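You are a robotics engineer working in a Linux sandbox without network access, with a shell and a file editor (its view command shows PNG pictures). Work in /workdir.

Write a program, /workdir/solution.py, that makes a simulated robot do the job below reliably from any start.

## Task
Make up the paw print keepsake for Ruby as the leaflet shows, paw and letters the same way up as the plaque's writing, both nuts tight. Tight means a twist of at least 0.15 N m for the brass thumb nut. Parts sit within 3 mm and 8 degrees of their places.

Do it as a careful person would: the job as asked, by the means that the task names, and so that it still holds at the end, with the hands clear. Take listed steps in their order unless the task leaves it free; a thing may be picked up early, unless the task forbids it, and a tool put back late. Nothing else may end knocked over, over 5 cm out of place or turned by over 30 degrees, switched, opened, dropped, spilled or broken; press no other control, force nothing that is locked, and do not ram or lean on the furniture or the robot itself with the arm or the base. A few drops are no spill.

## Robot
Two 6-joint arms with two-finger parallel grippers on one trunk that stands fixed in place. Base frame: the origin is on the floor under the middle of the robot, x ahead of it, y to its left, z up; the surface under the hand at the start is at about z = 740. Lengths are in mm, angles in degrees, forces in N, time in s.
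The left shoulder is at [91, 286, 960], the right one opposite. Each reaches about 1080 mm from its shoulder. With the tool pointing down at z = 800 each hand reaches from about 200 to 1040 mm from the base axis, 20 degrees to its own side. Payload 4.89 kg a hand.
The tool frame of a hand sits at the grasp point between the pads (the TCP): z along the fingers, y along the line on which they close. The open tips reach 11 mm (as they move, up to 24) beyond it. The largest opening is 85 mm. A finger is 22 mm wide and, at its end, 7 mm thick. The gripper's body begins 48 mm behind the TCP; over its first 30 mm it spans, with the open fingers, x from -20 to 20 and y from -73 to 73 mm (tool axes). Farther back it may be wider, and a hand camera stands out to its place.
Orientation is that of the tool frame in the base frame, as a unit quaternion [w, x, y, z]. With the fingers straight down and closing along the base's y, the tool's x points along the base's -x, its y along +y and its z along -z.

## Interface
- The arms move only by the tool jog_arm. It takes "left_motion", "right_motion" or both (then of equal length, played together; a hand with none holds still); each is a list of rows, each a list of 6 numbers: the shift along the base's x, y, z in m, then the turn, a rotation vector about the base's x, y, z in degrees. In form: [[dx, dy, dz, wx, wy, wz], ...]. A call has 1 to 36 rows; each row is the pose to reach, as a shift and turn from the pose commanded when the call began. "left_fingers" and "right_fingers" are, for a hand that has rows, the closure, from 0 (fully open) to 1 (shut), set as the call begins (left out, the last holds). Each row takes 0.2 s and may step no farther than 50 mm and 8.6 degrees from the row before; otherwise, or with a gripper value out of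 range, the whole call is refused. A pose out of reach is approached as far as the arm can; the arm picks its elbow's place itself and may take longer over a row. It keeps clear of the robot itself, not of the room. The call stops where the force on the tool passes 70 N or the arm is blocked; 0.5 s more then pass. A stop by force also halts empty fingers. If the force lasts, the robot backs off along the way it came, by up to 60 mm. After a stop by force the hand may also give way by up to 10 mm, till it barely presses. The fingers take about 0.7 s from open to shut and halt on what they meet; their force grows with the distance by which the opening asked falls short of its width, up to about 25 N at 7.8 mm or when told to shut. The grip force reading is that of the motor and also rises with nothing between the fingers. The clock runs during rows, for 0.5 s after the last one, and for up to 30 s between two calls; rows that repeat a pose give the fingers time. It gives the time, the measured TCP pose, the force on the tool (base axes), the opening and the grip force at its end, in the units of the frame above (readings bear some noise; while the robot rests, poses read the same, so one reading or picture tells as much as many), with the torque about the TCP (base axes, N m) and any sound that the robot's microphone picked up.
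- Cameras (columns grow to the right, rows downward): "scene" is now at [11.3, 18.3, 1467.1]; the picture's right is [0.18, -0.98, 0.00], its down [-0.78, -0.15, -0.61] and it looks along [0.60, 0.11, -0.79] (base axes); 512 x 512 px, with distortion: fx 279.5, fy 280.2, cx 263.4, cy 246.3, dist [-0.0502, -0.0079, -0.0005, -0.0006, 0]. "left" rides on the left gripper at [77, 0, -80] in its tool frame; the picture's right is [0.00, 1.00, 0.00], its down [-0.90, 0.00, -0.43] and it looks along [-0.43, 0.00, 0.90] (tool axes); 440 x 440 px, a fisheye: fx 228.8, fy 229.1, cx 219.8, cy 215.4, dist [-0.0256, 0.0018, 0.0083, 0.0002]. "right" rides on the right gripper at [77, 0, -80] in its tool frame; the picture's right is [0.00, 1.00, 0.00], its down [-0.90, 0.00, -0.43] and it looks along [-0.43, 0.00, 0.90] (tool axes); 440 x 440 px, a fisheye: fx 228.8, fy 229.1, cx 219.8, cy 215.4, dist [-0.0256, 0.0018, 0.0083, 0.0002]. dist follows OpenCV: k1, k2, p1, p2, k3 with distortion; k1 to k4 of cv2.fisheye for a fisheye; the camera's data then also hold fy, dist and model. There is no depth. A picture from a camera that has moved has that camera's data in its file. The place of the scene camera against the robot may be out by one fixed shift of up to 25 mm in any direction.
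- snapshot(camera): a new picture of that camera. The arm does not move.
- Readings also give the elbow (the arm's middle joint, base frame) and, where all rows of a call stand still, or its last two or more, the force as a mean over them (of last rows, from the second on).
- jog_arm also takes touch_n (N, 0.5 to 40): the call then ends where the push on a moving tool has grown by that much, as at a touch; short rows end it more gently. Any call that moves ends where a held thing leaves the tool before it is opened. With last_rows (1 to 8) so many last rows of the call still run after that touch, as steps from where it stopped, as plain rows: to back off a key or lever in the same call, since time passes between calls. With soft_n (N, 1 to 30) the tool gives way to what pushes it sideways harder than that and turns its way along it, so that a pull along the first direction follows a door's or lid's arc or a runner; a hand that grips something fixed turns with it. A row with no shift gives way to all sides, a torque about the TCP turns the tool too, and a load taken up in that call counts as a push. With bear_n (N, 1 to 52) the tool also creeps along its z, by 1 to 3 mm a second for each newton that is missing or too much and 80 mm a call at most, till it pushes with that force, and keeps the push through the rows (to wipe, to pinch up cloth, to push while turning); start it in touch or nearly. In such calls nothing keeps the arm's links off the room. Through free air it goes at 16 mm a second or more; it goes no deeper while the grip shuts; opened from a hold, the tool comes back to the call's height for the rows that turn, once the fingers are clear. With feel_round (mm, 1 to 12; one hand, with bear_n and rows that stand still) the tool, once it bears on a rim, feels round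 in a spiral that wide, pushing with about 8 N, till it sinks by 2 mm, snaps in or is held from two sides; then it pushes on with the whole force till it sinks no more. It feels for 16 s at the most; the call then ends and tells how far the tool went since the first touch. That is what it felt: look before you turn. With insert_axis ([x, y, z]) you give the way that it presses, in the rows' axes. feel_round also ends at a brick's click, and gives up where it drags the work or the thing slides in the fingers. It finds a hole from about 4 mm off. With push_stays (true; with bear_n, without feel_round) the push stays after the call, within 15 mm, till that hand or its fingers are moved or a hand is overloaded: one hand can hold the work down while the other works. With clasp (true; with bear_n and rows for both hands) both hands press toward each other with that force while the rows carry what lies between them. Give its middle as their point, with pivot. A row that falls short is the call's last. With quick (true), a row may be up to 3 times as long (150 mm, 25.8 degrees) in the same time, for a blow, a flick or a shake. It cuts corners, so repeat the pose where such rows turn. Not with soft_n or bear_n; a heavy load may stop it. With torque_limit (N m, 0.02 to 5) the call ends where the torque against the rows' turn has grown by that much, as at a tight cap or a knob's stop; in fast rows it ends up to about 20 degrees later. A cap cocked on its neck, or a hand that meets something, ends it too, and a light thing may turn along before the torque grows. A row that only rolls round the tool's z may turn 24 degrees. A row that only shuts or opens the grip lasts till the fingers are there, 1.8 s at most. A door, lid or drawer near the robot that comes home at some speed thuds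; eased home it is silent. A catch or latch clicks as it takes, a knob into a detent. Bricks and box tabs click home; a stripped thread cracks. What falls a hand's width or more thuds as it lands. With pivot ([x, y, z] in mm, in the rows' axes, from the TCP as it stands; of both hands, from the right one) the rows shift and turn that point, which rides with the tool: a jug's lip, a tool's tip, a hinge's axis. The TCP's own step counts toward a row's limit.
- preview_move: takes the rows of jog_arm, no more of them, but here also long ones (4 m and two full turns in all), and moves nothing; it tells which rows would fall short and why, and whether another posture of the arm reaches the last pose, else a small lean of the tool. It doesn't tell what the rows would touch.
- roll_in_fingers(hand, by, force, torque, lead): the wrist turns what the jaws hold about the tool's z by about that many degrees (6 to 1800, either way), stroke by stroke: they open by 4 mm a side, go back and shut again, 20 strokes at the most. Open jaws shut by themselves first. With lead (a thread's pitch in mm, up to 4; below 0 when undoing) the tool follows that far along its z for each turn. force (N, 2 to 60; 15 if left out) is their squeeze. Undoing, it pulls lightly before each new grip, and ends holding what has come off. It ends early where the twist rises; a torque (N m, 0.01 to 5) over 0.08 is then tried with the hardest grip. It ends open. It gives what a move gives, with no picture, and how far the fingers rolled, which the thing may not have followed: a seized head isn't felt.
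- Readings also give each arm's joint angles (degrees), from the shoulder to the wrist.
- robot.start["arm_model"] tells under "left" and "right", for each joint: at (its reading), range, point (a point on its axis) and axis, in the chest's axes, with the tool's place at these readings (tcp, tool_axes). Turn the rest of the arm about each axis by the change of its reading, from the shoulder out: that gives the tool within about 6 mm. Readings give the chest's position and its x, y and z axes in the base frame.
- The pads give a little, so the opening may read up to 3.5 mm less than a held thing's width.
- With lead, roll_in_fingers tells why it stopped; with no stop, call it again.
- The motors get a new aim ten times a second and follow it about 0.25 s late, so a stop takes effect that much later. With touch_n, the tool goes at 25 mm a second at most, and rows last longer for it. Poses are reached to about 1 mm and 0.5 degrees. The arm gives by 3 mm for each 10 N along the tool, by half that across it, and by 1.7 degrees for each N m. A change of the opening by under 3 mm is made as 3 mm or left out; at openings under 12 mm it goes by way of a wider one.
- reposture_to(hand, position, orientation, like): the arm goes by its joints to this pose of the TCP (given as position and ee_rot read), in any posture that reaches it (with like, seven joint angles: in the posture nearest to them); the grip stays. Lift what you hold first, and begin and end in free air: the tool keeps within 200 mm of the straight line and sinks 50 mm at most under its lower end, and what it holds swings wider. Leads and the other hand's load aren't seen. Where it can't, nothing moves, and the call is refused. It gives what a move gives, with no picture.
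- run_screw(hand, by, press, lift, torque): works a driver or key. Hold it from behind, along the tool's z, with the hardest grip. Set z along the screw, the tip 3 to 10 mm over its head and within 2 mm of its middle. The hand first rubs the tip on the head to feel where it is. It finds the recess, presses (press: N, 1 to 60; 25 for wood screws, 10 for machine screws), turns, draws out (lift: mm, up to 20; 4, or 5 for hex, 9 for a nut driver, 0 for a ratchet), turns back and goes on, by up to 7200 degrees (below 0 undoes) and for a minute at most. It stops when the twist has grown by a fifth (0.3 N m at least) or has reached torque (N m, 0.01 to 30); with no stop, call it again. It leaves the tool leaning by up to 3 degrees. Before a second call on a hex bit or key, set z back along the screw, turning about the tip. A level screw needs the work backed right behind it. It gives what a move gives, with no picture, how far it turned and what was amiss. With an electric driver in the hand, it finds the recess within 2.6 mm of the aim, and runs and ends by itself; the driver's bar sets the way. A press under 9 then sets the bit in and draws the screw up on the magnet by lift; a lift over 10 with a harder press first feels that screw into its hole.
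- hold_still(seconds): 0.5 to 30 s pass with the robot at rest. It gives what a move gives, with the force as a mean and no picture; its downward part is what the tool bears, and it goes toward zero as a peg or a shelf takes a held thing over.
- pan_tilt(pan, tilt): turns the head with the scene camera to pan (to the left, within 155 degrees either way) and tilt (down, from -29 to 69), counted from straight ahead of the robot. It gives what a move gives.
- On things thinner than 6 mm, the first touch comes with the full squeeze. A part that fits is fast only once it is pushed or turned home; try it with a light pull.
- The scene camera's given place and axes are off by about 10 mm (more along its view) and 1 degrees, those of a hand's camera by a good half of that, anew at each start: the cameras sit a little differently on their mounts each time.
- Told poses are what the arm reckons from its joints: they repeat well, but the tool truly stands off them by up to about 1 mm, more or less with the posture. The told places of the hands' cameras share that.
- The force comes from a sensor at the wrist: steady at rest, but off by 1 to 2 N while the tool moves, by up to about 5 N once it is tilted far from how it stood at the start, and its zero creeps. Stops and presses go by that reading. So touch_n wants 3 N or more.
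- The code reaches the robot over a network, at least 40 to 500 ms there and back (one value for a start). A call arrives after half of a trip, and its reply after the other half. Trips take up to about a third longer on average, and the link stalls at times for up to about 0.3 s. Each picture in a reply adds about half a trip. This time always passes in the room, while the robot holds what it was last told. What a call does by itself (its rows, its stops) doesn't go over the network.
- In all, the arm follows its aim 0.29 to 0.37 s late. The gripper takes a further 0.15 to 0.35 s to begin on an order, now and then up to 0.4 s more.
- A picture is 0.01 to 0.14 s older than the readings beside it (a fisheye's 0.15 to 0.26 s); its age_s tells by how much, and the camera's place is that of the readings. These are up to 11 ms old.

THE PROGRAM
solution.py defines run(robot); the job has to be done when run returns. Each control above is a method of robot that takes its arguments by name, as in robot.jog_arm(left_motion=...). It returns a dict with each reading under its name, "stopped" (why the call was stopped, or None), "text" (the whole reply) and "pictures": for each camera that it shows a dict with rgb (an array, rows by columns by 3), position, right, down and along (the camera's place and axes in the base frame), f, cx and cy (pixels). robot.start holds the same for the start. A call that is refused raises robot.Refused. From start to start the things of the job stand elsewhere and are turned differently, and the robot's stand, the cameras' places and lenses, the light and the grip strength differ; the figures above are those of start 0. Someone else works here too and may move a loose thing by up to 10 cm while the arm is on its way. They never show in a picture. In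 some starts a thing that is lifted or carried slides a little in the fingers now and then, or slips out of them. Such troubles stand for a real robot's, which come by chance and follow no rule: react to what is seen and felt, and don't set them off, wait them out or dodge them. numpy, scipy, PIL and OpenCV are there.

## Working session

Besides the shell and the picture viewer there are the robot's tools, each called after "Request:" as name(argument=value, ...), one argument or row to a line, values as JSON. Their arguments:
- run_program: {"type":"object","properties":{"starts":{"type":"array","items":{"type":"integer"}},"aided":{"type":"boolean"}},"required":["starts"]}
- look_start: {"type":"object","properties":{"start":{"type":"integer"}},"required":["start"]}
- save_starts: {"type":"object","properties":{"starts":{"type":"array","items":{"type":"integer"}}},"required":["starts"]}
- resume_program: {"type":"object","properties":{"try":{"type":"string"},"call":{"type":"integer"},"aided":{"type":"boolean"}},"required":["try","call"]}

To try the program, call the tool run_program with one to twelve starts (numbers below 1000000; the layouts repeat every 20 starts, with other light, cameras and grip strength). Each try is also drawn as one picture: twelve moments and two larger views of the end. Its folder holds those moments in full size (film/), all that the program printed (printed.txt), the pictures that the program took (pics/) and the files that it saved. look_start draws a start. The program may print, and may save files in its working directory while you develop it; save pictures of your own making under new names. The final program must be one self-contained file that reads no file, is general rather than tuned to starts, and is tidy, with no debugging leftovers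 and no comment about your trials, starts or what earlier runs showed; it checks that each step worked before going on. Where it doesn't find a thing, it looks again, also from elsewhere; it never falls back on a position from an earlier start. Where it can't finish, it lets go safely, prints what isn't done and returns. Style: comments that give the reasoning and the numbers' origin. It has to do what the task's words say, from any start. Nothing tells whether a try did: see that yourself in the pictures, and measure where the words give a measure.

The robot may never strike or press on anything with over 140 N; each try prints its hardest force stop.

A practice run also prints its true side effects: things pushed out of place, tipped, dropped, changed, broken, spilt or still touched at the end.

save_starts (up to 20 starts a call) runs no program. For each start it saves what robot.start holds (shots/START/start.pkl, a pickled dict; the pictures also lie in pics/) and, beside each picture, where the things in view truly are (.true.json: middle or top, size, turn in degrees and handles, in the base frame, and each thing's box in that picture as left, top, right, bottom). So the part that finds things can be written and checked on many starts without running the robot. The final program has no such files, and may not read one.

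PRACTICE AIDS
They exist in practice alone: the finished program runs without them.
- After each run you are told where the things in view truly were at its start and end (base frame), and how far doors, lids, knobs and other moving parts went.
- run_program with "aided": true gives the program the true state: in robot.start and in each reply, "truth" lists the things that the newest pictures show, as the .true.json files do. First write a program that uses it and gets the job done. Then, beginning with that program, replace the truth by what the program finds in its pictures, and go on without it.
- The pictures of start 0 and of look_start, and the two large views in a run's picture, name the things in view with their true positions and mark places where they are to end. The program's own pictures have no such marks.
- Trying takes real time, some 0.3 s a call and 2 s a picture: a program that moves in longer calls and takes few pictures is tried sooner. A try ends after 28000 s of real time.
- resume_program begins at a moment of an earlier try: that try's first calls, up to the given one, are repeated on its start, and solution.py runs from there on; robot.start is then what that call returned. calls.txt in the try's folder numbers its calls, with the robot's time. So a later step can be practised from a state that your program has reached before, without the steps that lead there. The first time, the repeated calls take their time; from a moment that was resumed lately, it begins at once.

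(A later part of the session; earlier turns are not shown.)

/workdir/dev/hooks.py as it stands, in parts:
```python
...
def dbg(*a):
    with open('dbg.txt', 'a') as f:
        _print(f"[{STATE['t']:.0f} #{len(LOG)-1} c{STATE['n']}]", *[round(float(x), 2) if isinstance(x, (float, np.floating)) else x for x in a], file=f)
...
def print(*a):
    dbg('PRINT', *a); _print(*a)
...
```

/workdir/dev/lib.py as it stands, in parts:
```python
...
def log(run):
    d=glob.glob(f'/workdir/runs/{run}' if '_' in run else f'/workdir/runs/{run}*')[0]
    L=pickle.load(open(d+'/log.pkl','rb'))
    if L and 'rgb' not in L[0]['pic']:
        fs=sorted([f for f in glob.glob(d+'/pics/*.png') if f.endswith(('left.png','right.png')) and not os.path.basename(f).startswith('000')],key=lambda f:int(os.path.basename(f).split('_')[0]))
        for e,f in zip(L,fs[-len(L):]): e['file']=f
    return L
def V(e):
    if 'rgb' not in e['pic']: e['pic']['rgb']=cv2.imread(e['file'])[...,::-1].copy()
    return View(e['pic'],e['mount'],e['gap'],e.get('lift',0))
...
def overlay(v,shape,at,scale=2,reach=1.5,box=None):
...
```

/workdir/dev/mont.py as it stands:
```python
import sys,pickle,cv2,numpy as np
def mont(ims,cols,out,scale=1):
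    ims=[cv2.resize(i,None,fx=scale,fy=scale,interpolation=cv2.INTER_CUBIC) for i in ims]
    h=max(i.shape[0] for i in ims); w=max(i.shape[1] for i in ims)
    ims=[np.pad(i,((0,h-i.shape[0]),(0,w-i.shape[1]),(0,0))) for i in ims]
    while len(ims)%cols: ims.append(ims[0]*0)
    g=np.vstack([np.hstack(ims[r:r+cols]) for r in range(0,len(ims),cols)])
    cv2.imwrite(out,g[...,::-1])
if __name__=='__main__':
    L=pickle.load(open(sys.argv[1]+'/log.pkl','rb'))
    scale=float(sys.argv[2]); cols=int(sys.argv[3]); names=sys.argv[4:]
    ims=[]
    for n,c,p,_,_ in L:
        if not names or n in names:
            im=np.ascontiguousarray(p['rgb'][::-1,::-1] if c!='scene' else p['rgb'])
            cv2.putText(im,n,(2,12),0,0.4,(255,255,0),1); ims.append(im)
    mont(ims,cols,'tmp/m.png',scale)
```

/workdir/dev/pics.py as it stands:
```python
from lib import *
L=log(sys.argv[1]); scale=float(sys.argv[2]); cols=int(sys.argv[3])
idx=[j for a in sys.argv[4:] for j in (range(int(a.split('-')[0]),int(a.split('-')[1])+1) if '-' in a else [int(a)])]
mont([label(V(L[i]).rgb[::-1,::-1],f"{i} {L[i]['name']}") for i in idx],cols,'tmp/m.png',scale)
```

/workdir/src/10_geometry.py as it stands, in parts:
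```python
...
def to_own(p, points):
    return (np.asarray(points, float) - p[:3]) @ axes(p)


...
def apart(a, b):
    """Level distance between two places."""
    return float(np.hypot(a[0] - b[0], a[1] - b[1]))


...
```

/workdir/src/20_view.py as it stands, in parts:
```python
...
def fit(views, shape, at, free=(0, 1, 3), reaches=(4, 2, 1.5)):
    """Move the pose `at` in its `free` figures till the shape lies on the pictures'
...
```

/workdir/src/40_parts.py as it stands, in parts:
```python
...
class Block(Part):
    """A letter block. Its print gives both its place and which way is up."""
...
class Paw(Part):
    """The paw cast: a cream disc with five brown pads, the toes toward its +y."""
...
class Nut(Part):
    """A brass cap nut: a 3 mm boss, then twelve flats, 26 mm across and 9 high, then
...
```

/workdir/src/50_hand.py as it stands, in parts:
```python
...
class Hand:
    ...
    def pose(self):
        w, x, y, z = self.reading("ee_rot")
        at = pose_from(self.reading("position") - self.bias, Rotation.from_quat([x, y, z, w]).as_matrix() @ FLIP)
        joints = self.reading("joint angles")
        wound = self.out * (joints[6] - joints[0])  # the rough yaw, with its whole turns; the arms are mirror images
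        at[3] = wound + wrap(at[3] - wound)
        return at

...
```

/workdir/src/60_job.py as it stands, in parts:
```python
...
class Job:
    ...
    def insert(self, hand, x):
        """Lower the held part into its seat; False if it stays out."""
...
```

View /workdir/tmp/m.png

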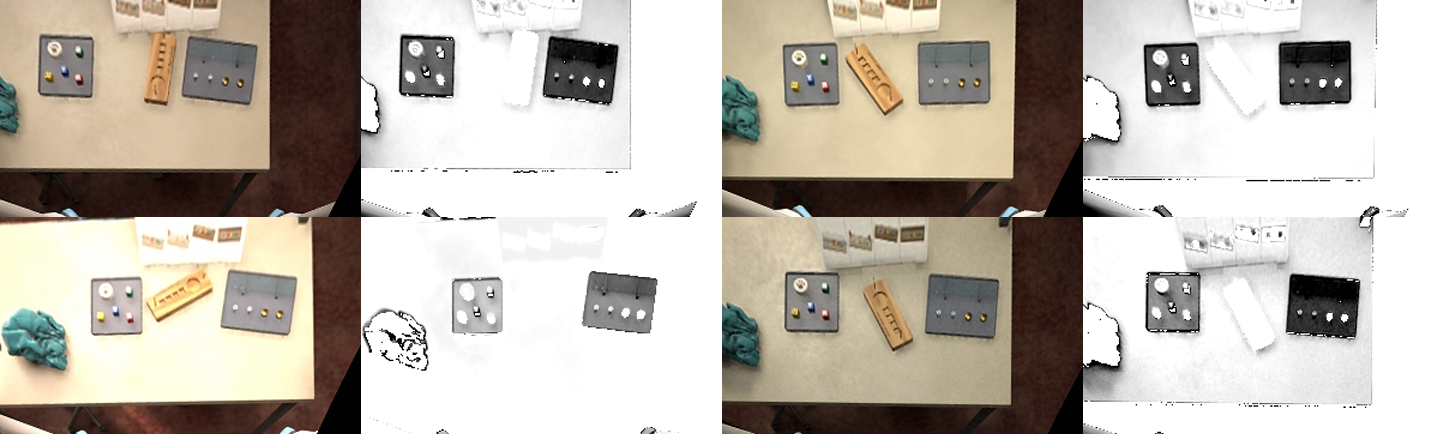

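```bash
cd /workdir; grep -HE "left the tool|slipped out|SOUND" runs/*/dbg.txt | cut -c1-220 | head -30; echo; for d in runs/02[0-9]_* runs/030_*; do [ -f $d/dbg.txt ] && echo -n "$(basename $d):$(grep -c 'slid in' $d/dbg.txt)/$(grep -c gripped $d/dbg.txt) "; done; echo; grep -E "hover|gripped|PRINT" runs/030_start218/dbg.txt | cut -c1-150 | head -40
```

```text
runs/018_start102/dbg.txt:[718 #105 c406] STOP jog_arm stopped in row 22 (right hand): the held thing left the tool; the commanded pose is now the measured one
runs/018_start102/dbg.txt:[718 #105 c406] PRINT Try 5 of 10: the right hand was stopped in row 22 (right hand): the held thing left the tool; the commanded pose is now the measured one.
runs/022_start145/dbg.txt:[426 #69 c258] STOP jog_arm stopped in row 6 (right hand): the held thing left the tool; the commanded pose is now the measured one
runs/022_start145/dbg.txt:[426 #69 c258] PRINT Try 1 of 10: the right hand was stopped in row 6 (right hand): the held thing left the tool; the commanded pose is now the measured one.
runs/030_start208/dbg.txt:[131 #17 c56] STOP jog_arm stopped in row 6 (left hand): the held thing left the tool; the commanded pose is now the measured one
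runs/030_start208/dbg.txt:[131 #17 c56] PRINT Try 1 of 10: the left hand was stopped in row 6 (left hand): the held thing left the tool; the commanded pose is now the measured one.

020_start102:0/0 020_start107:0/2 020_start124:0/0 020_start145:0/0 020_start21:0/0 020_start43:0/0 021_start145:0/0 022_start102:0/10 022_start107:1/11 022_start124:0/11 022_start145:0/11 022_start21:2/12 022_start43:0/10 030_start206:0/10 030_start208:0/1 030_start209:1/11 030_start210:0/10 030_start211:0/15 030_start212:1/11 030_start213:0/0 030_start214:2/12 030_start215:0/10 030_start216:0/10 030_start217:0/10 030_start218:7/17 
[99 #17 c54] gripped [-0.09 -0.12 -0.24] 0.84 [  0.31   0.31 -12.    -0.2    0.08   0.13] 56.2
[107 #18 c57] hover [ 0.06  0.02  0.    0.08  0.   -0.  ] 56.2
[109 #19 c59] hover [ 0.03  0.07 -0.    0.02 -0.   -0.  ] 56.2
[147 #25 c85] gripped [ 0.5  -0.2   1.39] 1.0 [ -0.11   0.27 -13.73   1.19   0.23   0.24] 24.2
[153 #26 c88] hover [-1.67  0.   -0.01 -0.35 -0.    0.  ] 24.2
[153 #26 c88] PRINT Try 1 of 10: the letter R slid in the fingers.
[186 #30 c108] gripped [0.16 0.26 0.59] 1.0 [ -0.65   0.3  -14.2    0.41  -0.05   0.03] 24.2
[193 #31 c111] hover [-0.   -0.03  0.   -0.12  0.    0.  ] 24.2
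[195 #32 c113] hover [-0.9  -0.08 -0.    0.03 -0.   -0.  ] 24.2
[195 #32 c113] PRINT Try 2 of 10: the letter R slid in the fingers.
[230 #36 c133] gripped [0.59 0.06 0.79] 1.0 [ -0.2    0.3  -13.97   0.74   0.14   0.02] 24.2
[236 #37 c136] hover [-2.48 -0.06 -0.01  0.21  0.   -0.  ] 24.2
[236 #37 c136] PRINT Try 3 of 10: the letter R slid in the fingers.
[270 #41 c156] gripped [ 0.32 -0.15  0.7 ] 1.0 [  0.79   0.29 -13.96   0.32   0.17   0.3 ] 24.2
[276 #42 c159] hover [-1.65 -0.06 -0.01  0.54  0.   -0.  ] 24.2
[276 #42 c159] PRINT Try 4 of 10: the letter R slid in the fingers.
[310 #46 c179] gripped [0.49 0.38 0.02] 1.0 [  0.68   0.29 -13.79   0.47   0.09  -0.24] 24.2
[316 #47 c182] hover [-1.65 -0.09  0.    0.2  -0.    0.  ] 24.2
[316 #47 c182] PRINT Try 5 of 10: the letter R slid in the fingers.
[350 #51 c202] gripped [0.43 0.54 1.2 ] 1.0 [ -0.21   0.31 -13.76   0.94   0.29   0.13] 24.2
[356 #52 c205] hover [-0.02 -0.03 -0.   -0.29 -0.    0.  ] 24.2
[358 #53 c207] hover [-1.56 -0.05 -0.01 -0.25 -0.    0.  ] 24.2
[358 #53 c207] PRINT Try 6 of 10: the letter R slid in the fingers.
[398 #58 c230] gripped [0.05 0.08 0.58] 1.0 [ -0.01   0.29 -13.98   0.44   0.16   0.19] 24.2
[404 #59 c233] hover [-0.01 -0.05 -0.   -0.17 -0.    0.  ] 24.2
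[406 #60 c235] hover [-2.54 -0.06 -0.    0.65  0.   -0.  ] 24.2
[406 #60 c235] PRINT Try 7 of 10: the letter R slid in the fingers.
[441 #64 c256] gripped [-0.07  0.04  1.73] 1.0 [  0.54   0.34 -13.91   1.21   0.34  -0.24] 24.2
[448 #65 c259] hover [ 0.04 -0.04  0.   -0.52  0.    0.  ] 24.2
[450 #66 c261] hover [ 0.01 -0.03  0.   -0.57  0.    0.  ] 24.2
[485 #71 c285] gripped [-0.27 -0.34  0.57] 1.0 [  0.82   0.38 -14.16   0.29   0.24  -0.16] 24.2
[493 #72 c288] hover [ 0.05  0.02  0.    0.42 -0.   -0.  ] 24.2
[495 #73 c290] hover [ 0.05  0.02  0.    0.96 -0.   -0.  ] 24.2
[528 #78 c312] gripped [ 0.8  -0.21  0.16] 1.0 [  0.3    0.33 -14.29   0.01   0.29   0.17] 24.2
[535 #79 c315] hover [-0.03 -0.01 -0.    0.14 -0.   -0.  ] 24.2
[537 #80 c317] hover [-0.02 -0.02 -0.    0.16 -0.   -0.  ] 24.2
[572 #85 c341] gripped [ 0.67 -0.06  0.17] 1.0 [  0.17   0.42 -14.13   0.38   0.21  -0.16] 24.2
[580 #86 c344] hover [-0.04 -0.01 -0.   -0.33  0.    0.  ] 24.2
[582 #87 c346] hover [-0.03 -0.01 -0.   -0.16  0.    0.  ] 24.2
[644 #97 c381] gripped [0.35 0.26 0.  ] 0.98 [ -0.02   0.02 -13.41   0.18  -0.2   -0.05] 16.0
```

```bash
cd /workdir; cat > dev/t_slide.py <<'E'
from lib import *
L=log(sys.argv[1]); name=sys.argv[2]
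for i,e in enumerate(L):
    if e['part']==sys.argv[3] or e['name']=='pick':
        if not(int(sys.argv[4])<=i<=int(sys.argv[5])): continue
        v=V(e)
        ts=[t for t in (e['truth'] or []) if name in t['name']]
        for t in ts:
            if apart(t['centre'],v.hand)<30: print(i,e['name'],round(e['t']),to_own(v.hand,t['centre']).round(1),t['tilt'],t['yaw'],t['size'])
E
python3 -c "
import sys; sys.path.insert(0,'dev')
from lib import *
L=log('030_start218'); print([t['name'] for t in L[25]['truth']])"; python3 dev/t_slide.py 030_start218 red R 24 67; python3 dev/pics.py 030_start218 0.8 4 25 26 36 37 59 60 64 66
```

```text
['oak plaque', 'paw cast', 'red letter block', 'yellow letter block', 'green letter block', 'blue letter block', 'acrylic pane', 'spacer sleeve', 'brass thumb nut', 'brass thumb nut', 'keepsake parts tray', 'keepsake leaflet', 'teal t-shirt']
24 pick 138 [  1.2  -0.9 -59.3] 0 -82.0 [24.0, 24.0, 19.0]
25 pick 147 [  0.5  -0.2 -23.4] 0 -80.0 [24.0, 24.0, 19.0]
26 come_over 153 [  0.6  -0.8 -26.2] 0 -91.0 [24.0, 24.0, 19.0]
29 pick 178 [  0.9  -1.9 -59.9] 0 -81.0 [24.0, 24.0, 19.0]
30 pick 186 [  1.   -0.1 -24.9] 0 -81.0 [24.0, 24.0, 19.0]
31 come_over 193 [  0.8  -0.5 -25.1] 0 -91.0 [24.0, 24.0, 19.0]
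32 come_over 195 [  0.9  -0.7 -26.3] 0 -91.0 [24.0, 24.0, 19.0]
35 pick 221 [  1.3  -0.3 -59.8] 0 -81.0 [24.0, 24.0, 19.0]
36 pick 230 [  1.   -0.7 -24.2] 0 -80.0 [24.0, 24.0, 19.0]
37 come_over 236 [  1.   -0.7 -27.8] 0 -91.0 [24.0, 24.0, 19.0]
40 pick 261 [  1.6  -0.8 -59. ] 0 -80.0 [24.0, 24.0, 19.0]
41 pick 270 [  1.5  -1.  -25. ] 0 -80.0 [24.0, 24.0, 19.0]
42 come_over 276 [  1.6  -0.  -27.1] 1 -90.0 [24.0, 24.0, 19.0]
45 pick 301 [  1.8  -1.3 -59.3] 0 -80.0 [24.0, 24.0, 19.0]
46 pick 310 [  1.9  -0.3 -25.2] 0 -79.0 [24.0, 24.0, 19.0]
47 come_over 316 [  1.6  -0.3 -27. ] 1 -91.0 [24.0, 24.0, 19.0]
50 pick 341 [  1.2  -0.7 -59.4] 0 -79.0 [24.0, 24.0, 19.0]
51 pick 350 [  1.3  -0.6 -24.3] 0 -78.0 [24.0, 24.0, 19.0]
52 come_over 356 [  1.5  -0.  -25.3] 1 -91.0 [24.0, 24.0, 19.0]
53 come_over 358 [  1.7  -0.4 -26.8] 1 -91.0 [24.0, 24.0, 19.0]
57 pick 389 [  0.9  -1.  -59.2] 0 -79.0 [24.0, 24.0, 19.0]
58 pick 398 [  0.5  -0.7 -25.2] 0 -78.0 [24.0, 24.0, 19.0]
59 come_over 404 [  1.3  -0.8 -24.9] 0 -91.0 [24.0, 24.0, 19.0]
60 come_over 406 [  1.1  -0.1 -28.4] 0 -91.0 [24.0, 24.0, 19.0]
63 pick 433 [  1.5  -2.2 -59.5] 0 -78.0 [24.0, 24.0, 19.0]
64 pick 441 [  0.9  -0.7 -23.6] 0 -77.0 [24.0, 24.0, 19.0]
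65 come_over 448 [  1.5  -0.6 -23.9] 0 -91.0 [24.0, 24.0, 19.0]
66 come_over 450 [  1.8  -0.4 -24.2] 0 -91.0 [24.0, 24.0, 19.0]
```

View /workdir/tmp/m.png

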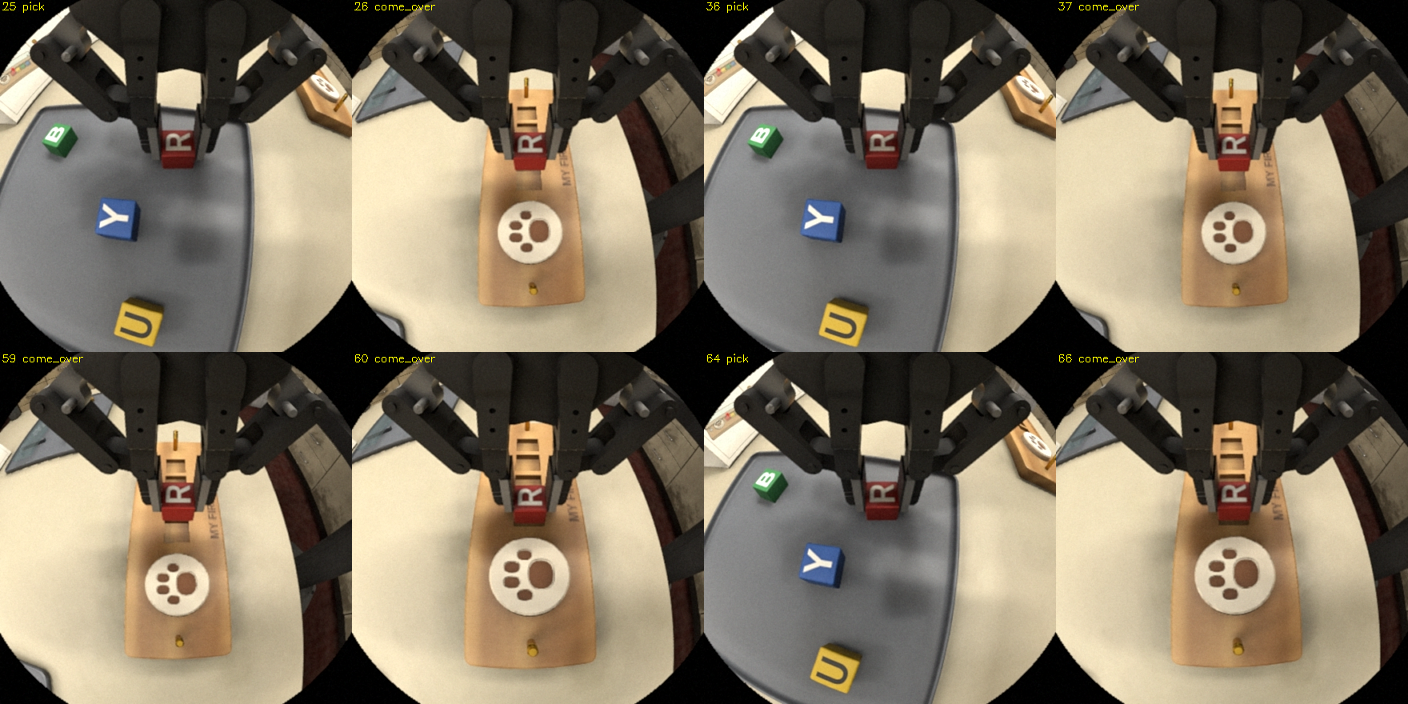

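```bash
cd /workdir; cat > dev/t_slide2.py <<'E'
from lib import *
import re
N={'paw':'paw','R':'red','U':'yellow','B':'green','Y':'blue','spacer':'spacer','nut':'thumb','pane':'pane'}
for d in sorted(glob.glob('runs/0[123]*_start*')):
    try: L=log(d.split('/')[1])
    except Exception: continue
    if not L or 'part' not in L[0] or 'truth' not in L[0]: continue
    last=None
    for i,e in enumerate(L):
        if not e['part']: last=None; continue
        if 'file' not in e and 'rgb' not in e['pic']: continue
        e['pic']['rgb']=np.zeros((4,4,3)); v=V(e)
        ts=[t for t in (e['truth'] or []) if N[e['part']] in t['name'] and apart(t['centre'],v.hand)<45]
        if not ts: continue
        t=ts[0]; c=to_own(v.hand,t['centre'])
        if last is None and i>0:
            p=L[i-1]; p['pic']['rgb']=np.zeros((4,4,3)); w=V(p)
            tp=[t for t in (p['truth'] or []) if N[e['part']] in t['name'] and apart(t['centre'],w.hand)<45]
            if tp: last=(to_own(w.hand,tp[0]['centre']),tp[0]['tilt'],p['t'])
        if last is not None and (np.abs(c-last[0]).max()>1.7 or abs(t['tilt']-last[1])>2): print(d[5:],i,e['name'],e['part'],round(e['t']-last[2],1),(c-last[0]).round(1),last[1],t['tilt'])
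        last=(c,t['tilt'],e['t'])
E
python3 dev/t_slide2.py; grep -B4 -A3 "left the tool; the commanded pose is now the measured one$" runs/018_start102/dbg.txt runs/022_start145/dbg.txt -h | cut -c1-170; grep -h "slid in" runs/018*/dbg.txt runs/022*/dbg.txt runs/030_start{209,212,214}/dbg.txt | cut -c1-100
```

```text
018_start102 72 come_over pane 7.8 [-0.1  0.6 -5. ] 0 5
018_start43 34 find_plaque U 6.3 [-0.3 -0.9 -3. ] 0 0
018_start43 71 come_over spacer 7.0 [-6.2 43.1 -0.2] 0 0
018_start43 103 come_over pane 8.2 [-1.1  0.8 -2.2] 0 0
022_start124 86 come_over pane 8.5 [ 0.4 -0.3 -1.9] 0 2
022_start145 64 come_over spacer 9.8 [-1.8 -0.4  0.3] 0 0
022_start21 28 come_over R 7.2 [-0.2  0.3 -1.9] 0 0
022_start21 54 come_over Y 8.0 [-0.1  0.4 -2.9] 0 0
022_start43 70 come_over pane 7.9 [-2.5 -0.  -3.6] 0 5
022_start43 71 come_over pane 2.2 [ 0.9  0.8 -0.1] 5 0
022_start43 85 come_over nut 9.9 [-0.4  2.   0.9] 0 0
030_start212 93 come_over pane 9.2 [ 0.4 -0.4 -4.6] 0 5
030_start212 94 come_over pane 3.0 [ 0.   0.9 -0. ] 5 0
030_start214 51 come_over Y 8.1 [-0.1 -0.3 -4.2] 0 0
030_start216 64 come_over spacer 11.6 [-2.6 -1.  -0.8] 0 0
030_start216 85 come_over nut 11.4 [-2.1 -0.9  0.2] 0 0
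030_start218 26 come_over R 6.5 [ 0.1 -0.6 -2.8] 0 0
030_start218 37 come_over R 6.4 [ 0.1 -0.  -3.6] 0 0
030_start218 42 come_over R 6.4 [ 0.1  1.  -2. ] 0 1
030_start218 47 come_over R 6.4 [-0.3  0.  -1.8] 0 1
030_start218 60 come_over R 2.2 [-0.2  0.7 -3.5] 0 0
[676 #101 c385] PRINT Try 4 of 10: the plaque is not to be seen.
[695 #102 c393] find pane [array([ 910.42, -209.25,  762.  ,   94.11])]
[702 #104 c399] located pane [ 910.7  -211.84  761.95   93.14] 0.48 94.11 0
[711 #105 c404] gripped [-0.57  0.43  0.78] 0.43 [ 30.66   0.8  -10.55   0.6    0.39   0.7 ] 58.5
[718 #105 c406] STOP jog_arm stopped in row 22 (right hand): the held thing left the tool; the commanded pose is now the measured one
[718 #105 c406] PRINT Try 5 of 10: the right hand was stopped in row 22 (right hand): the held thing left the tool; the commanded pose is now the measured one.
[727 #106 c411] find pane []
[731 #107 c413] find pane []
--
[398 #65 c241] seated spacer [ 0.19  0.64  0.    0.   -0.    0.  ]
[408 #66 c246] find pane [array([ 956.4 , -281.12,  762.  ,   81.98])]
[416 #68 c252] located pane [ 955.34 -291.41  760.86   81.91] 0.78 81.98 0
[424 #69 c257] gripped [ 0.38 -0.12  0.09] 0.69 [ 29.89  -0.33 -10.91  -0.12  -0.01  -0.11] 58.0
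[426 #69 c258] STOP jog_arm stopped in row 6 (right hand): the held thing left the tool; the commanded pose is now the measured one
[426 #69 c258] PRINT Try 1 of 10: the right hand was stopped in row 6 (right hand): the held thing left the tool; the commanded pose is now the measured one.
[434 #70 c263] find pane [array([ 956.15, -280.78,  762.  ,   82.5 ])]
[441 #72 c269] located pane [ 955.09 -292.3   760.55   82.62] 0.87 82.5 0
[496 #74 c287] PRINT Try 1 of 10: the pane slid in the fingers.
[106 #18 c57] PRINT Try 1 of 10: the paw cast slid in the fingers.
[210 #35 c124] PRINT Try 1 of 10: the letter U slid in the fingers.
[522 #71 c266] PRINT Try 1 of 10: the pane slid in the fingers.
[159 #28 c92] PRINT Try 2 of 10: the letter R slid in the fingers.
[335 #54 c197] PRINT Try 1 of 10: the letter Y slid in the fingers.
[108 #18 c57] PRINT Try 1 of 10: the paw cast slid in the fingers.
[329 #48 c167] PRINT Try 2 of 10: the letter B slid in the fingers.
[112 #18 c57] PRINT Try 1 of 10: the paw cast slid in the fingers.
[336 #51 c191] PRINT Try 1 of 10: the letter Y slid in the fingers.
```

```bash
cd /workdir; for r in 018_start43 030_start209 030_start214 030_start212 022_start107; do echo $r; grep -B2 "slid in" runs/$r/dbg.txt | grep -E "hover|slid|follow" | cut -c1-120; done; for r in 030_start209 030_start214; do python3 dev/t_slide.py $r paw paw 16 19; done;  python3 dev/t_slide.py 030_start212 green B 44 49; sed -n '/#105/,$p' runs/018_start102/dbg.txt | cut -c1-130 | head -20; sed -n 50,58p runs/030_start208/calls.txt | cut -c1-200
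```

```text
018_start43
[210 #35 c124] hover [-2.52  0.21 -0.  ] 0.58 1.0 24.1
[210 #35 c124] PRINT Try 1 of 10: the letter U slid in the fingers.
030_start209
[108 #18 c57] follow paw 0.76
[108 #18 c57] hover [-0.48 -0.   -0.   -2.89  0.    0.  ] 55.9
[108 #18 c57] PRINT Try 1 of 10: the paw cast slid in the fingers.
030_start214
[112 #18 c57] follow paw 0.74
[112 #18 c57] hover [-0.3   0.07  0.    4.25  0.    0.02] 55.7
[112 #18 c57] PRINT Try 1 of 10: the paw cast slid in the fingers.
[336 #51 c191] follow Y 0.98
[336 #51 c191] hover [-2.64  0.05  0.    0.65 -0.    0.  ] 24.0
[336 #51 c191] PRINT Try 1 of 10: the letter Y slid in the fingers.
030_start212
[329 #48 c167] follow B 0.85
[329 #48 c167] hover [-1.59 -0.1   0.   -0.03  0.   -0.  ] 23.9
[329 #48 c167] PRINT Try 2 of 10: the letter B slid in the fingers.
022_start107
[522 #71 c266] follow pane 0.48
[522 #71 c266] hover None 58.0
[522 #71 c266] PRINT Try 1 of 10: the pane slid in the fingers.
16 pick 92 [ -0.2  -0.2 -56.7] 0 -88.0 [56.0, 56.0, 17.0]
17 pick 100 [ -0.4  -0.3 -22.3] 0 -88.0 [56.0, 56.0, 17.0]
18 come_over 108 [ -1.5  -0.1 -21.8] 1 -92.0 [56.0, 56.0, 17.0]
16 pick 95 [  0.1  -0.1 -56.2] 0 -88.0 [56.0, 56.0, 17.0]
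17 pick 104 [ -0.   -1.2 -21.3] 0 -88.0 [56.0, 56.0, 17.0]
18 come_over 112 [  0.   -0.9 -21.7] 0 -86.0 [56.0, 56.0, 17.0]
46 pick 310 [  0.4   1.1 -59.8] 0 -100.0 [24.0, 24.0, 19.0]
47 pick 321 [ -0.4   0.9 -25. ] 0 -99.0 [24.0, 24.0, 19.0]
48 come_over 329 [ -0.3   1.  -26.5] 0 -90.0 [24.0, 24.0, 19.0]
[711 #105 c404] gripped [-0.57  0.43  0.78] 0.43 [ 30.66   0.8  -10.55   0.6    0.39   0.7 ] 58.5
[718 #105 c406] STOP jog_arm stopped in row 22 (right hand): the held thing left the tool; the commanded pose is now the measured 
[718 #105 c406] PRINT Try 5 of 10: the right hand was stopped in row 22 (right hand): the held thing left the tool; the commanded 
[727 #106 c411] find pane []
[731 #107 c413] find pane []
[736 #108 c415] find pane []
[740 #109 c417] find pane []
[745 #110 c419] find pane [array([ 787.27, -315.48,  762.  ,   83.7 ])]
[753 #112 c425] located pane [ 783.96 -317.43  763.8    83.75] 0.48 83.7 0
[762 #113 c430] gripped [ 0.58 -0.03 -0.02] 0.39 [ 30.09  -0.27 -11.24   0.12  -0.06   0.21] 0.0
[762 #113 c430] PRINT Try 6 of 10: the fingers missed the pane.
[771 #114 c435] find pane []
[775 #115 c437] find pane []
[780 #116 c439] find pane []
[785 #117 c441] find pane []
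[789 #118 c443] find pane []
[794 #119 c445] find pane []
[798 #120 c447] find pane [array([782.02, -58.05, 762.  , 162.51])]
[808 #122 c453] located pane [786.14 -60.79 754.34 168.29] 0.24 -17.49 0
[808 #122 c453] PRINT Try 7 of 10: the pane is not where it was seen.
50 116.9 s jog_arm
51 118.5 s jog_arm
52 121.8 s jog_arm
53 124.5 s jog_arm
54 125.0 s snapshot
55 128.0 s jog_arm
56 130.6 s jog_arm
57 132.8 s jog_arm
58 135.3 s jog_arm
```

```bash
cd /workdir; python3 dev/pics.py 030_start208 1 3 17 18 21; python3 -c "
import sys; sys.path.insert(0,'dev')
from lib import *
L=log('030_start208'); print([(t['name'],t['centre'],t['yaw'],t['tilt']) for t in L[18]['truth'] if 'block' in t['name'] or 'paw' in t['name']]); print([(t['name'],t['centre'],t['yaw'],t['tilt']) for t in L[17]['truth'] if 'block' in t['name'] or 'paw' in t['name']])"
```

```text
[('paw cast', [897.0, 426.0, 764.0], -87.0, 28), ('red letter block', [842.0, 388.0, 753.0], -84.0, 0), ('yellow letter block', [851.0, 510.0, 753.0], -98.0, 0), ('green letter block', [952.0, 386.0, 753.0], -102.0, 0), ('blue letter block', [872.0, 448.0, 753.0], -88.0, 0)]
[('paw cast', [960.0, 484.0, 752.0], -92.0, 0), ('red letter block', [842.0, 388.0, 753.0], -84.0, 0), ('yellow letter block', [851.0, 510.0, 753.0], -98.0, 0), ('green letter block', [952.0, 386.0, 753.0], -102.0, 0), ('blue letter block', [874.0, 447.0, 753.0], -87.0, 0)]
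```

View /workdir/tmp/m.png

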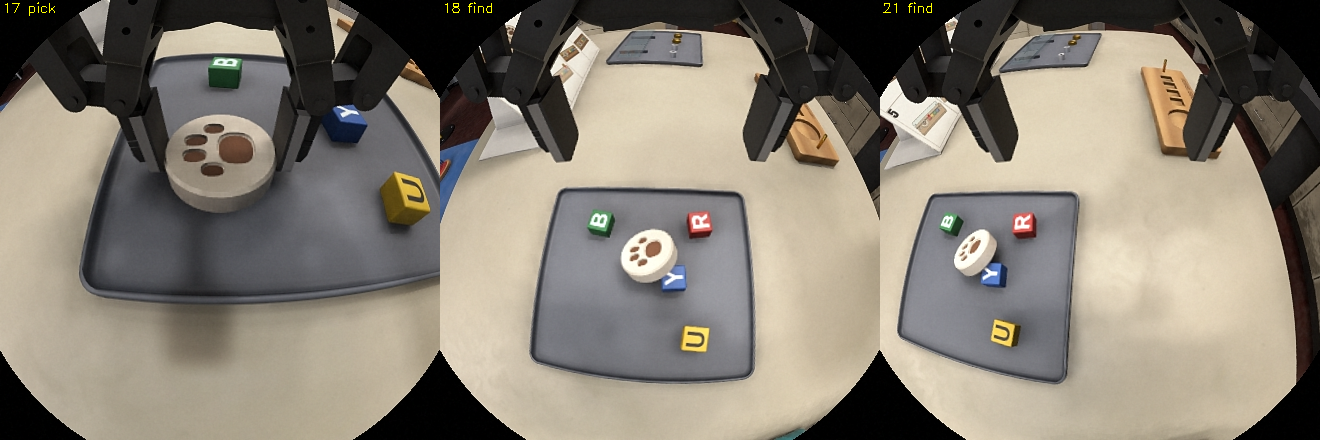

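```bash
cd /workdir; python3 - <<'E'
import glob,re,collections
D=collections.defaultdict(list)
for f in glob.glob('runs/030_*/dbg.txt')+glob.glob('runs/022_*/dbg.txt'):
    key=None
    for l in open(f):
        m=re.search(r'located (\w+) \[.*?\] ([\d.]+)',l)
        if m: key=m[1]; D['located',key].append(float(m[2]))
        m=re.search(r'gripped \[.*?\] ([\d.]+)',l)
        if m: D['gripped',key].append(float(m[1]))
        m=re.search(r'follow (\w+) ([\d.]+)',l)
        if m: D['follow',m[1]].append(float(m[2]))
        m=re.search(r'track \[.*?\] ([\d.]+)',l)
        if m: D['track',''].append(float(m[1]))
        m=re.search(r'calibrate \[.*\] ([\d.]+)',l)
        if m: D['calib',''].append(float(m[1]))
for k in sorted(D): v=sorted(D[k]); print(k,len(v),v[:7],v[len(v)//2])
E
grep -h -B3 "PRINT Try" runs/030_start{212,215,217}/dbg.txt | cut -c1-140
```

```text
('calib', '') 50 [0.81, 0.83, 0.83, 0.84, 0.86, 0.86, 0.87] 0.91
('follow', 'B') 49 [0.85, 1.0, 1.0, 1.0, 1.0, 1.0, 1.0] 1.0
('follow', 'R') 59 [0.92, 0.94, 0.94, 0.97, 0.97, 0.97, 0.98] 1.0
('follow', 'U') 48 [0.98, 1.0, 1.0, 1.0, 1.0, 1.0, 1.0] 1.0
('follow', 'Y') 50 [0.96, 0.98, 1.0, 1.0, 1.0, 1.0, 1.0] 1.0
('follow', 'nut') 123 [0.45, 0.45, 0.46, 0.47, 0.5, 0.5, 0.51] 0.85
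('follow', 'pane') 49 [0.48, 0.56, 0.59, 0.61, 0.67, 0.69, 0.71] 0.96
('follow', 'paw') 50 [0.61, 0.62, 0.62, 0.62, 0.63, 0.64, 0.64] 0.75
('follow', 'spacer') 60 [0.55, 0.58, 0.62, 0.64, 0.65, 0.67, 0.69] 0.8
('gripped', 'B') 17 [1.0, 1.0, 1.0, 1.0, 1.0, 1.0, 1.0] 1.0
('gripped', 'R') 24 [1.0, 1.0, 1.0, 1.0, 1.0, 1.0, 1.0] 1.0
('gripped', 'U') 16 [1.0, 1.0, 1.0, 1.0, 1.0, 1.0, 1.0] 1.0
('gripped', 'Y') 18 [1.0, 1.0, 1.0, 1.0, 1.0, 1.0, 1.0] 1.0
('gripped', 'nut') 30 [0.48, 0.57, 0.58, 0.58, 0.61, 0.62, 0.64] 0.72
('gripped', 'pane') 18 [0.43, 0.45, 0.51, 0.52, 0.58, 0.58, 0.59] 0.69
('gripped', 'paw') 19 [0.67, 0.68, 0.68, 0.69, 0.7, 0.71, 0.71] 0.74
('gripped', 'spacer') 40 [0.87, 0.95, 0.96, 0.96, 0.96, 0.96, 0.96] 0.98
('located', 'B') 24 [0.41, 0.42, 0.44, 0.47, 0.5, 0.52, 0.59] 0.94
('located', 'R') 27 [0.0, 0.53, 0.56, 0.66, 0.66, 0.69, 0.83] 1.0
('located', 'U') 17 [0.0, 0.82, 0.82, 0.93, 0.96, 0.96, 1.0] 1.0
('located', 'Y') 18 [0.96, 0.96, 0.96, 0.96, 0.96, 0.98, 0.98] 1.0
('located', 'nut') 31 [0.27, 0.4, 0.45, 0.45, 0.47, 0.52, 0.53] 0.6
('located', 'pane') 20 [0.33, 0.37, 0.43, 0.46, 0.47, 0.54, 0.55] 0.68
('located', 'paw') 20 [0.6, 0.66, 0.74, 0.78, 0.81, 0.82, 0.82] 0.85
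('located', 'spacer') 41 [0.48, 0.64, 0.72, 0.77, 0.89, 0.89, 0.89] 1.0
('track', '') 541 [0.37, 0.4, 0.58, 0.6, 0.66, 0.68, 0.71] 0.91
[94 #13 c40] calibrate [-4.09 -4.33 11.24 -0.4  -0.09 -0.64] [562.42  78.17 759.69 -89.5    0.     0.  ] 0.89
[101 #14 c43] find paw [array([902.94, 420.63, 761.  , -89.38])]
[110 #16 c49] located paw [904.2  420.16 761.17 -89.77] 0.6 -89.38 0
[110 #16 c49] PRINT Try 1 of 10: the paw cast is not where it was seen.
--
[160 #23 c75] seated paw [ 0.15 -0.41  0.   -0.16 -0.    0.  ]
[168 #24 c79] find R [array([788.72, 319.4 , 763.5 , -81.36])]
[176 #26 c85] located R [788.61 319.91 763.79 -81.36] 0.56 -81.36 0
[176 #26 c85] PRINT Try 1 of 10: the letter R is not where it was seen.
--
[279 #40 c140] seated U [ 0.21  0.07  0.   -0.22 -0.    0.  ]
[288 #41 c144] find B [array([898.75, 322.5 , 763.5 , -98.66])]
[297 #43 c150] located B [898.69 321.79 763.97 -99.65] 0.59 -98.66 0
[297 #43 c150] PRINT Try 1 of 10: the letter B is not where it was seen.
--
[329 #48 c167] track [-0.25 -0.09 -0.02] 0.91
[329 #48 c167] follow B 0.85
[329 #48 c167] hover [-1.59 -0.1   0.   -0.03  0.   -0.  ] 23.9
[329 #48 c167] PRINT Try 2 of 10: the letter B slid in the fingers.
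[352 #49 c176] find B [array([898.39, 322.62, 763.5 , -98.46])]
[360 #51 c182] located B [898.45 322.13 763.32 -98.72] 0.44 -98.46 0
[360 #51 c182] PRINT Try 3 of 10: the letter B is not where it was seen.
[366 #52 c185] find B [array([898.76, 322.79, 763.5 , -98.11])]
[374 #54 c191] located B [898.67 322.11 764.17 -99.71] 0.47 -98.11 0
[374 #54 c191] PRINT Try 4 of 10: the letter B is not where it was seen.
[379 #55 c194] find B [array([899.  , 323.41, 763.5 , -99.7 ])]
[388 #57 c200] located B [898.72 322.16 763.53 -99.43] 0.42 -99.7 0
[388 #57 c200] PRINT Try 5 of 10: the letter B is not where it was seen.
--
[756 #80 c305] seated nut [ 0.19 -0.15  0.    0.   -0.    0.  ]
[763 #81 c308] find nut [array([ 804.21, -238.71,  756.  ,    0.  ])]
[771 #83 c314] located nut [ 803.27 -238.89  756.12    0.  ] 0.27 90.0 0
[771 #83 c314] PRINT Try 1 of 10: the thumb nut is not where it was seen.
--
[130 #20 c71] seated paw [-0.36 -0.08 -0.    0.82 -0.    0.  ]
[137 #21 c75] find R [array([789.14, 320.85, 763.5 , -81.21])]
[144 #23 c81] located R [790.45 320.28 763.24 -82.52] 0.53 -81.21 0
[144 #23 c81] PRINT Try 1 of 10: the letter R is not where it was seen.
--
[229 #37 c136] seated U [ 0.17 -0.07  0.    0.99 -0.    0.  ]
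[237 #38 c140] find B [array([ 899.33,  321.87,  763.5 , -100.8 ])]
[243 #40 c146] located B [ 900.31  321.76  763.22 -100.17] 0.52 -100.8 0
[243 #40 c146] PRINT Try 1 of 10: the letter B is not where it was seen.
[247 #41 c149] find B [array([899.04, 321.74, 763.5 , -99.8 ])]
[254 #43 c155] located B [ 900.47  321.94  763.4  -100.66] 0.5 -99.8 0
[254 #43 c155] PRINT Try 2 of 10: the letter B is not where it was seen.
```

```bash
cd /workdir; cat > dev/t_loc.py <<'E'
from lib import *
ims=[]
for run,i,part,at in (('030_start212',51,Block('B'),pose(898.45,322.13,763.32,-98.72)),('030_start217',40,Block('B'),pose(900.31,321.76,763.22,-100.17)),('030_start215',83,Nut(),pose(803.27,-238.89,756.12)),('030_start212',16,Paw(),pose(904.2,420.16,761.17,-89.77))):
    L=log(run)
    for j in (i-1,i):
        v=V(L[j]); print(part.fit([v],at,(),(1.5,))[1]); ims.append(overlay(v,part.shape,at,3 if part.key!='paw' else 2,box=45 if part.key!='paw' else 67))
mont(ims,4,'tmp/m.png')
E
python3 dev/t_loc.py
```

```text
1.0
1.0
1.0
1.0
0.4166666666666667
0.9
0.7883211678832117
0.9428571428571428
```

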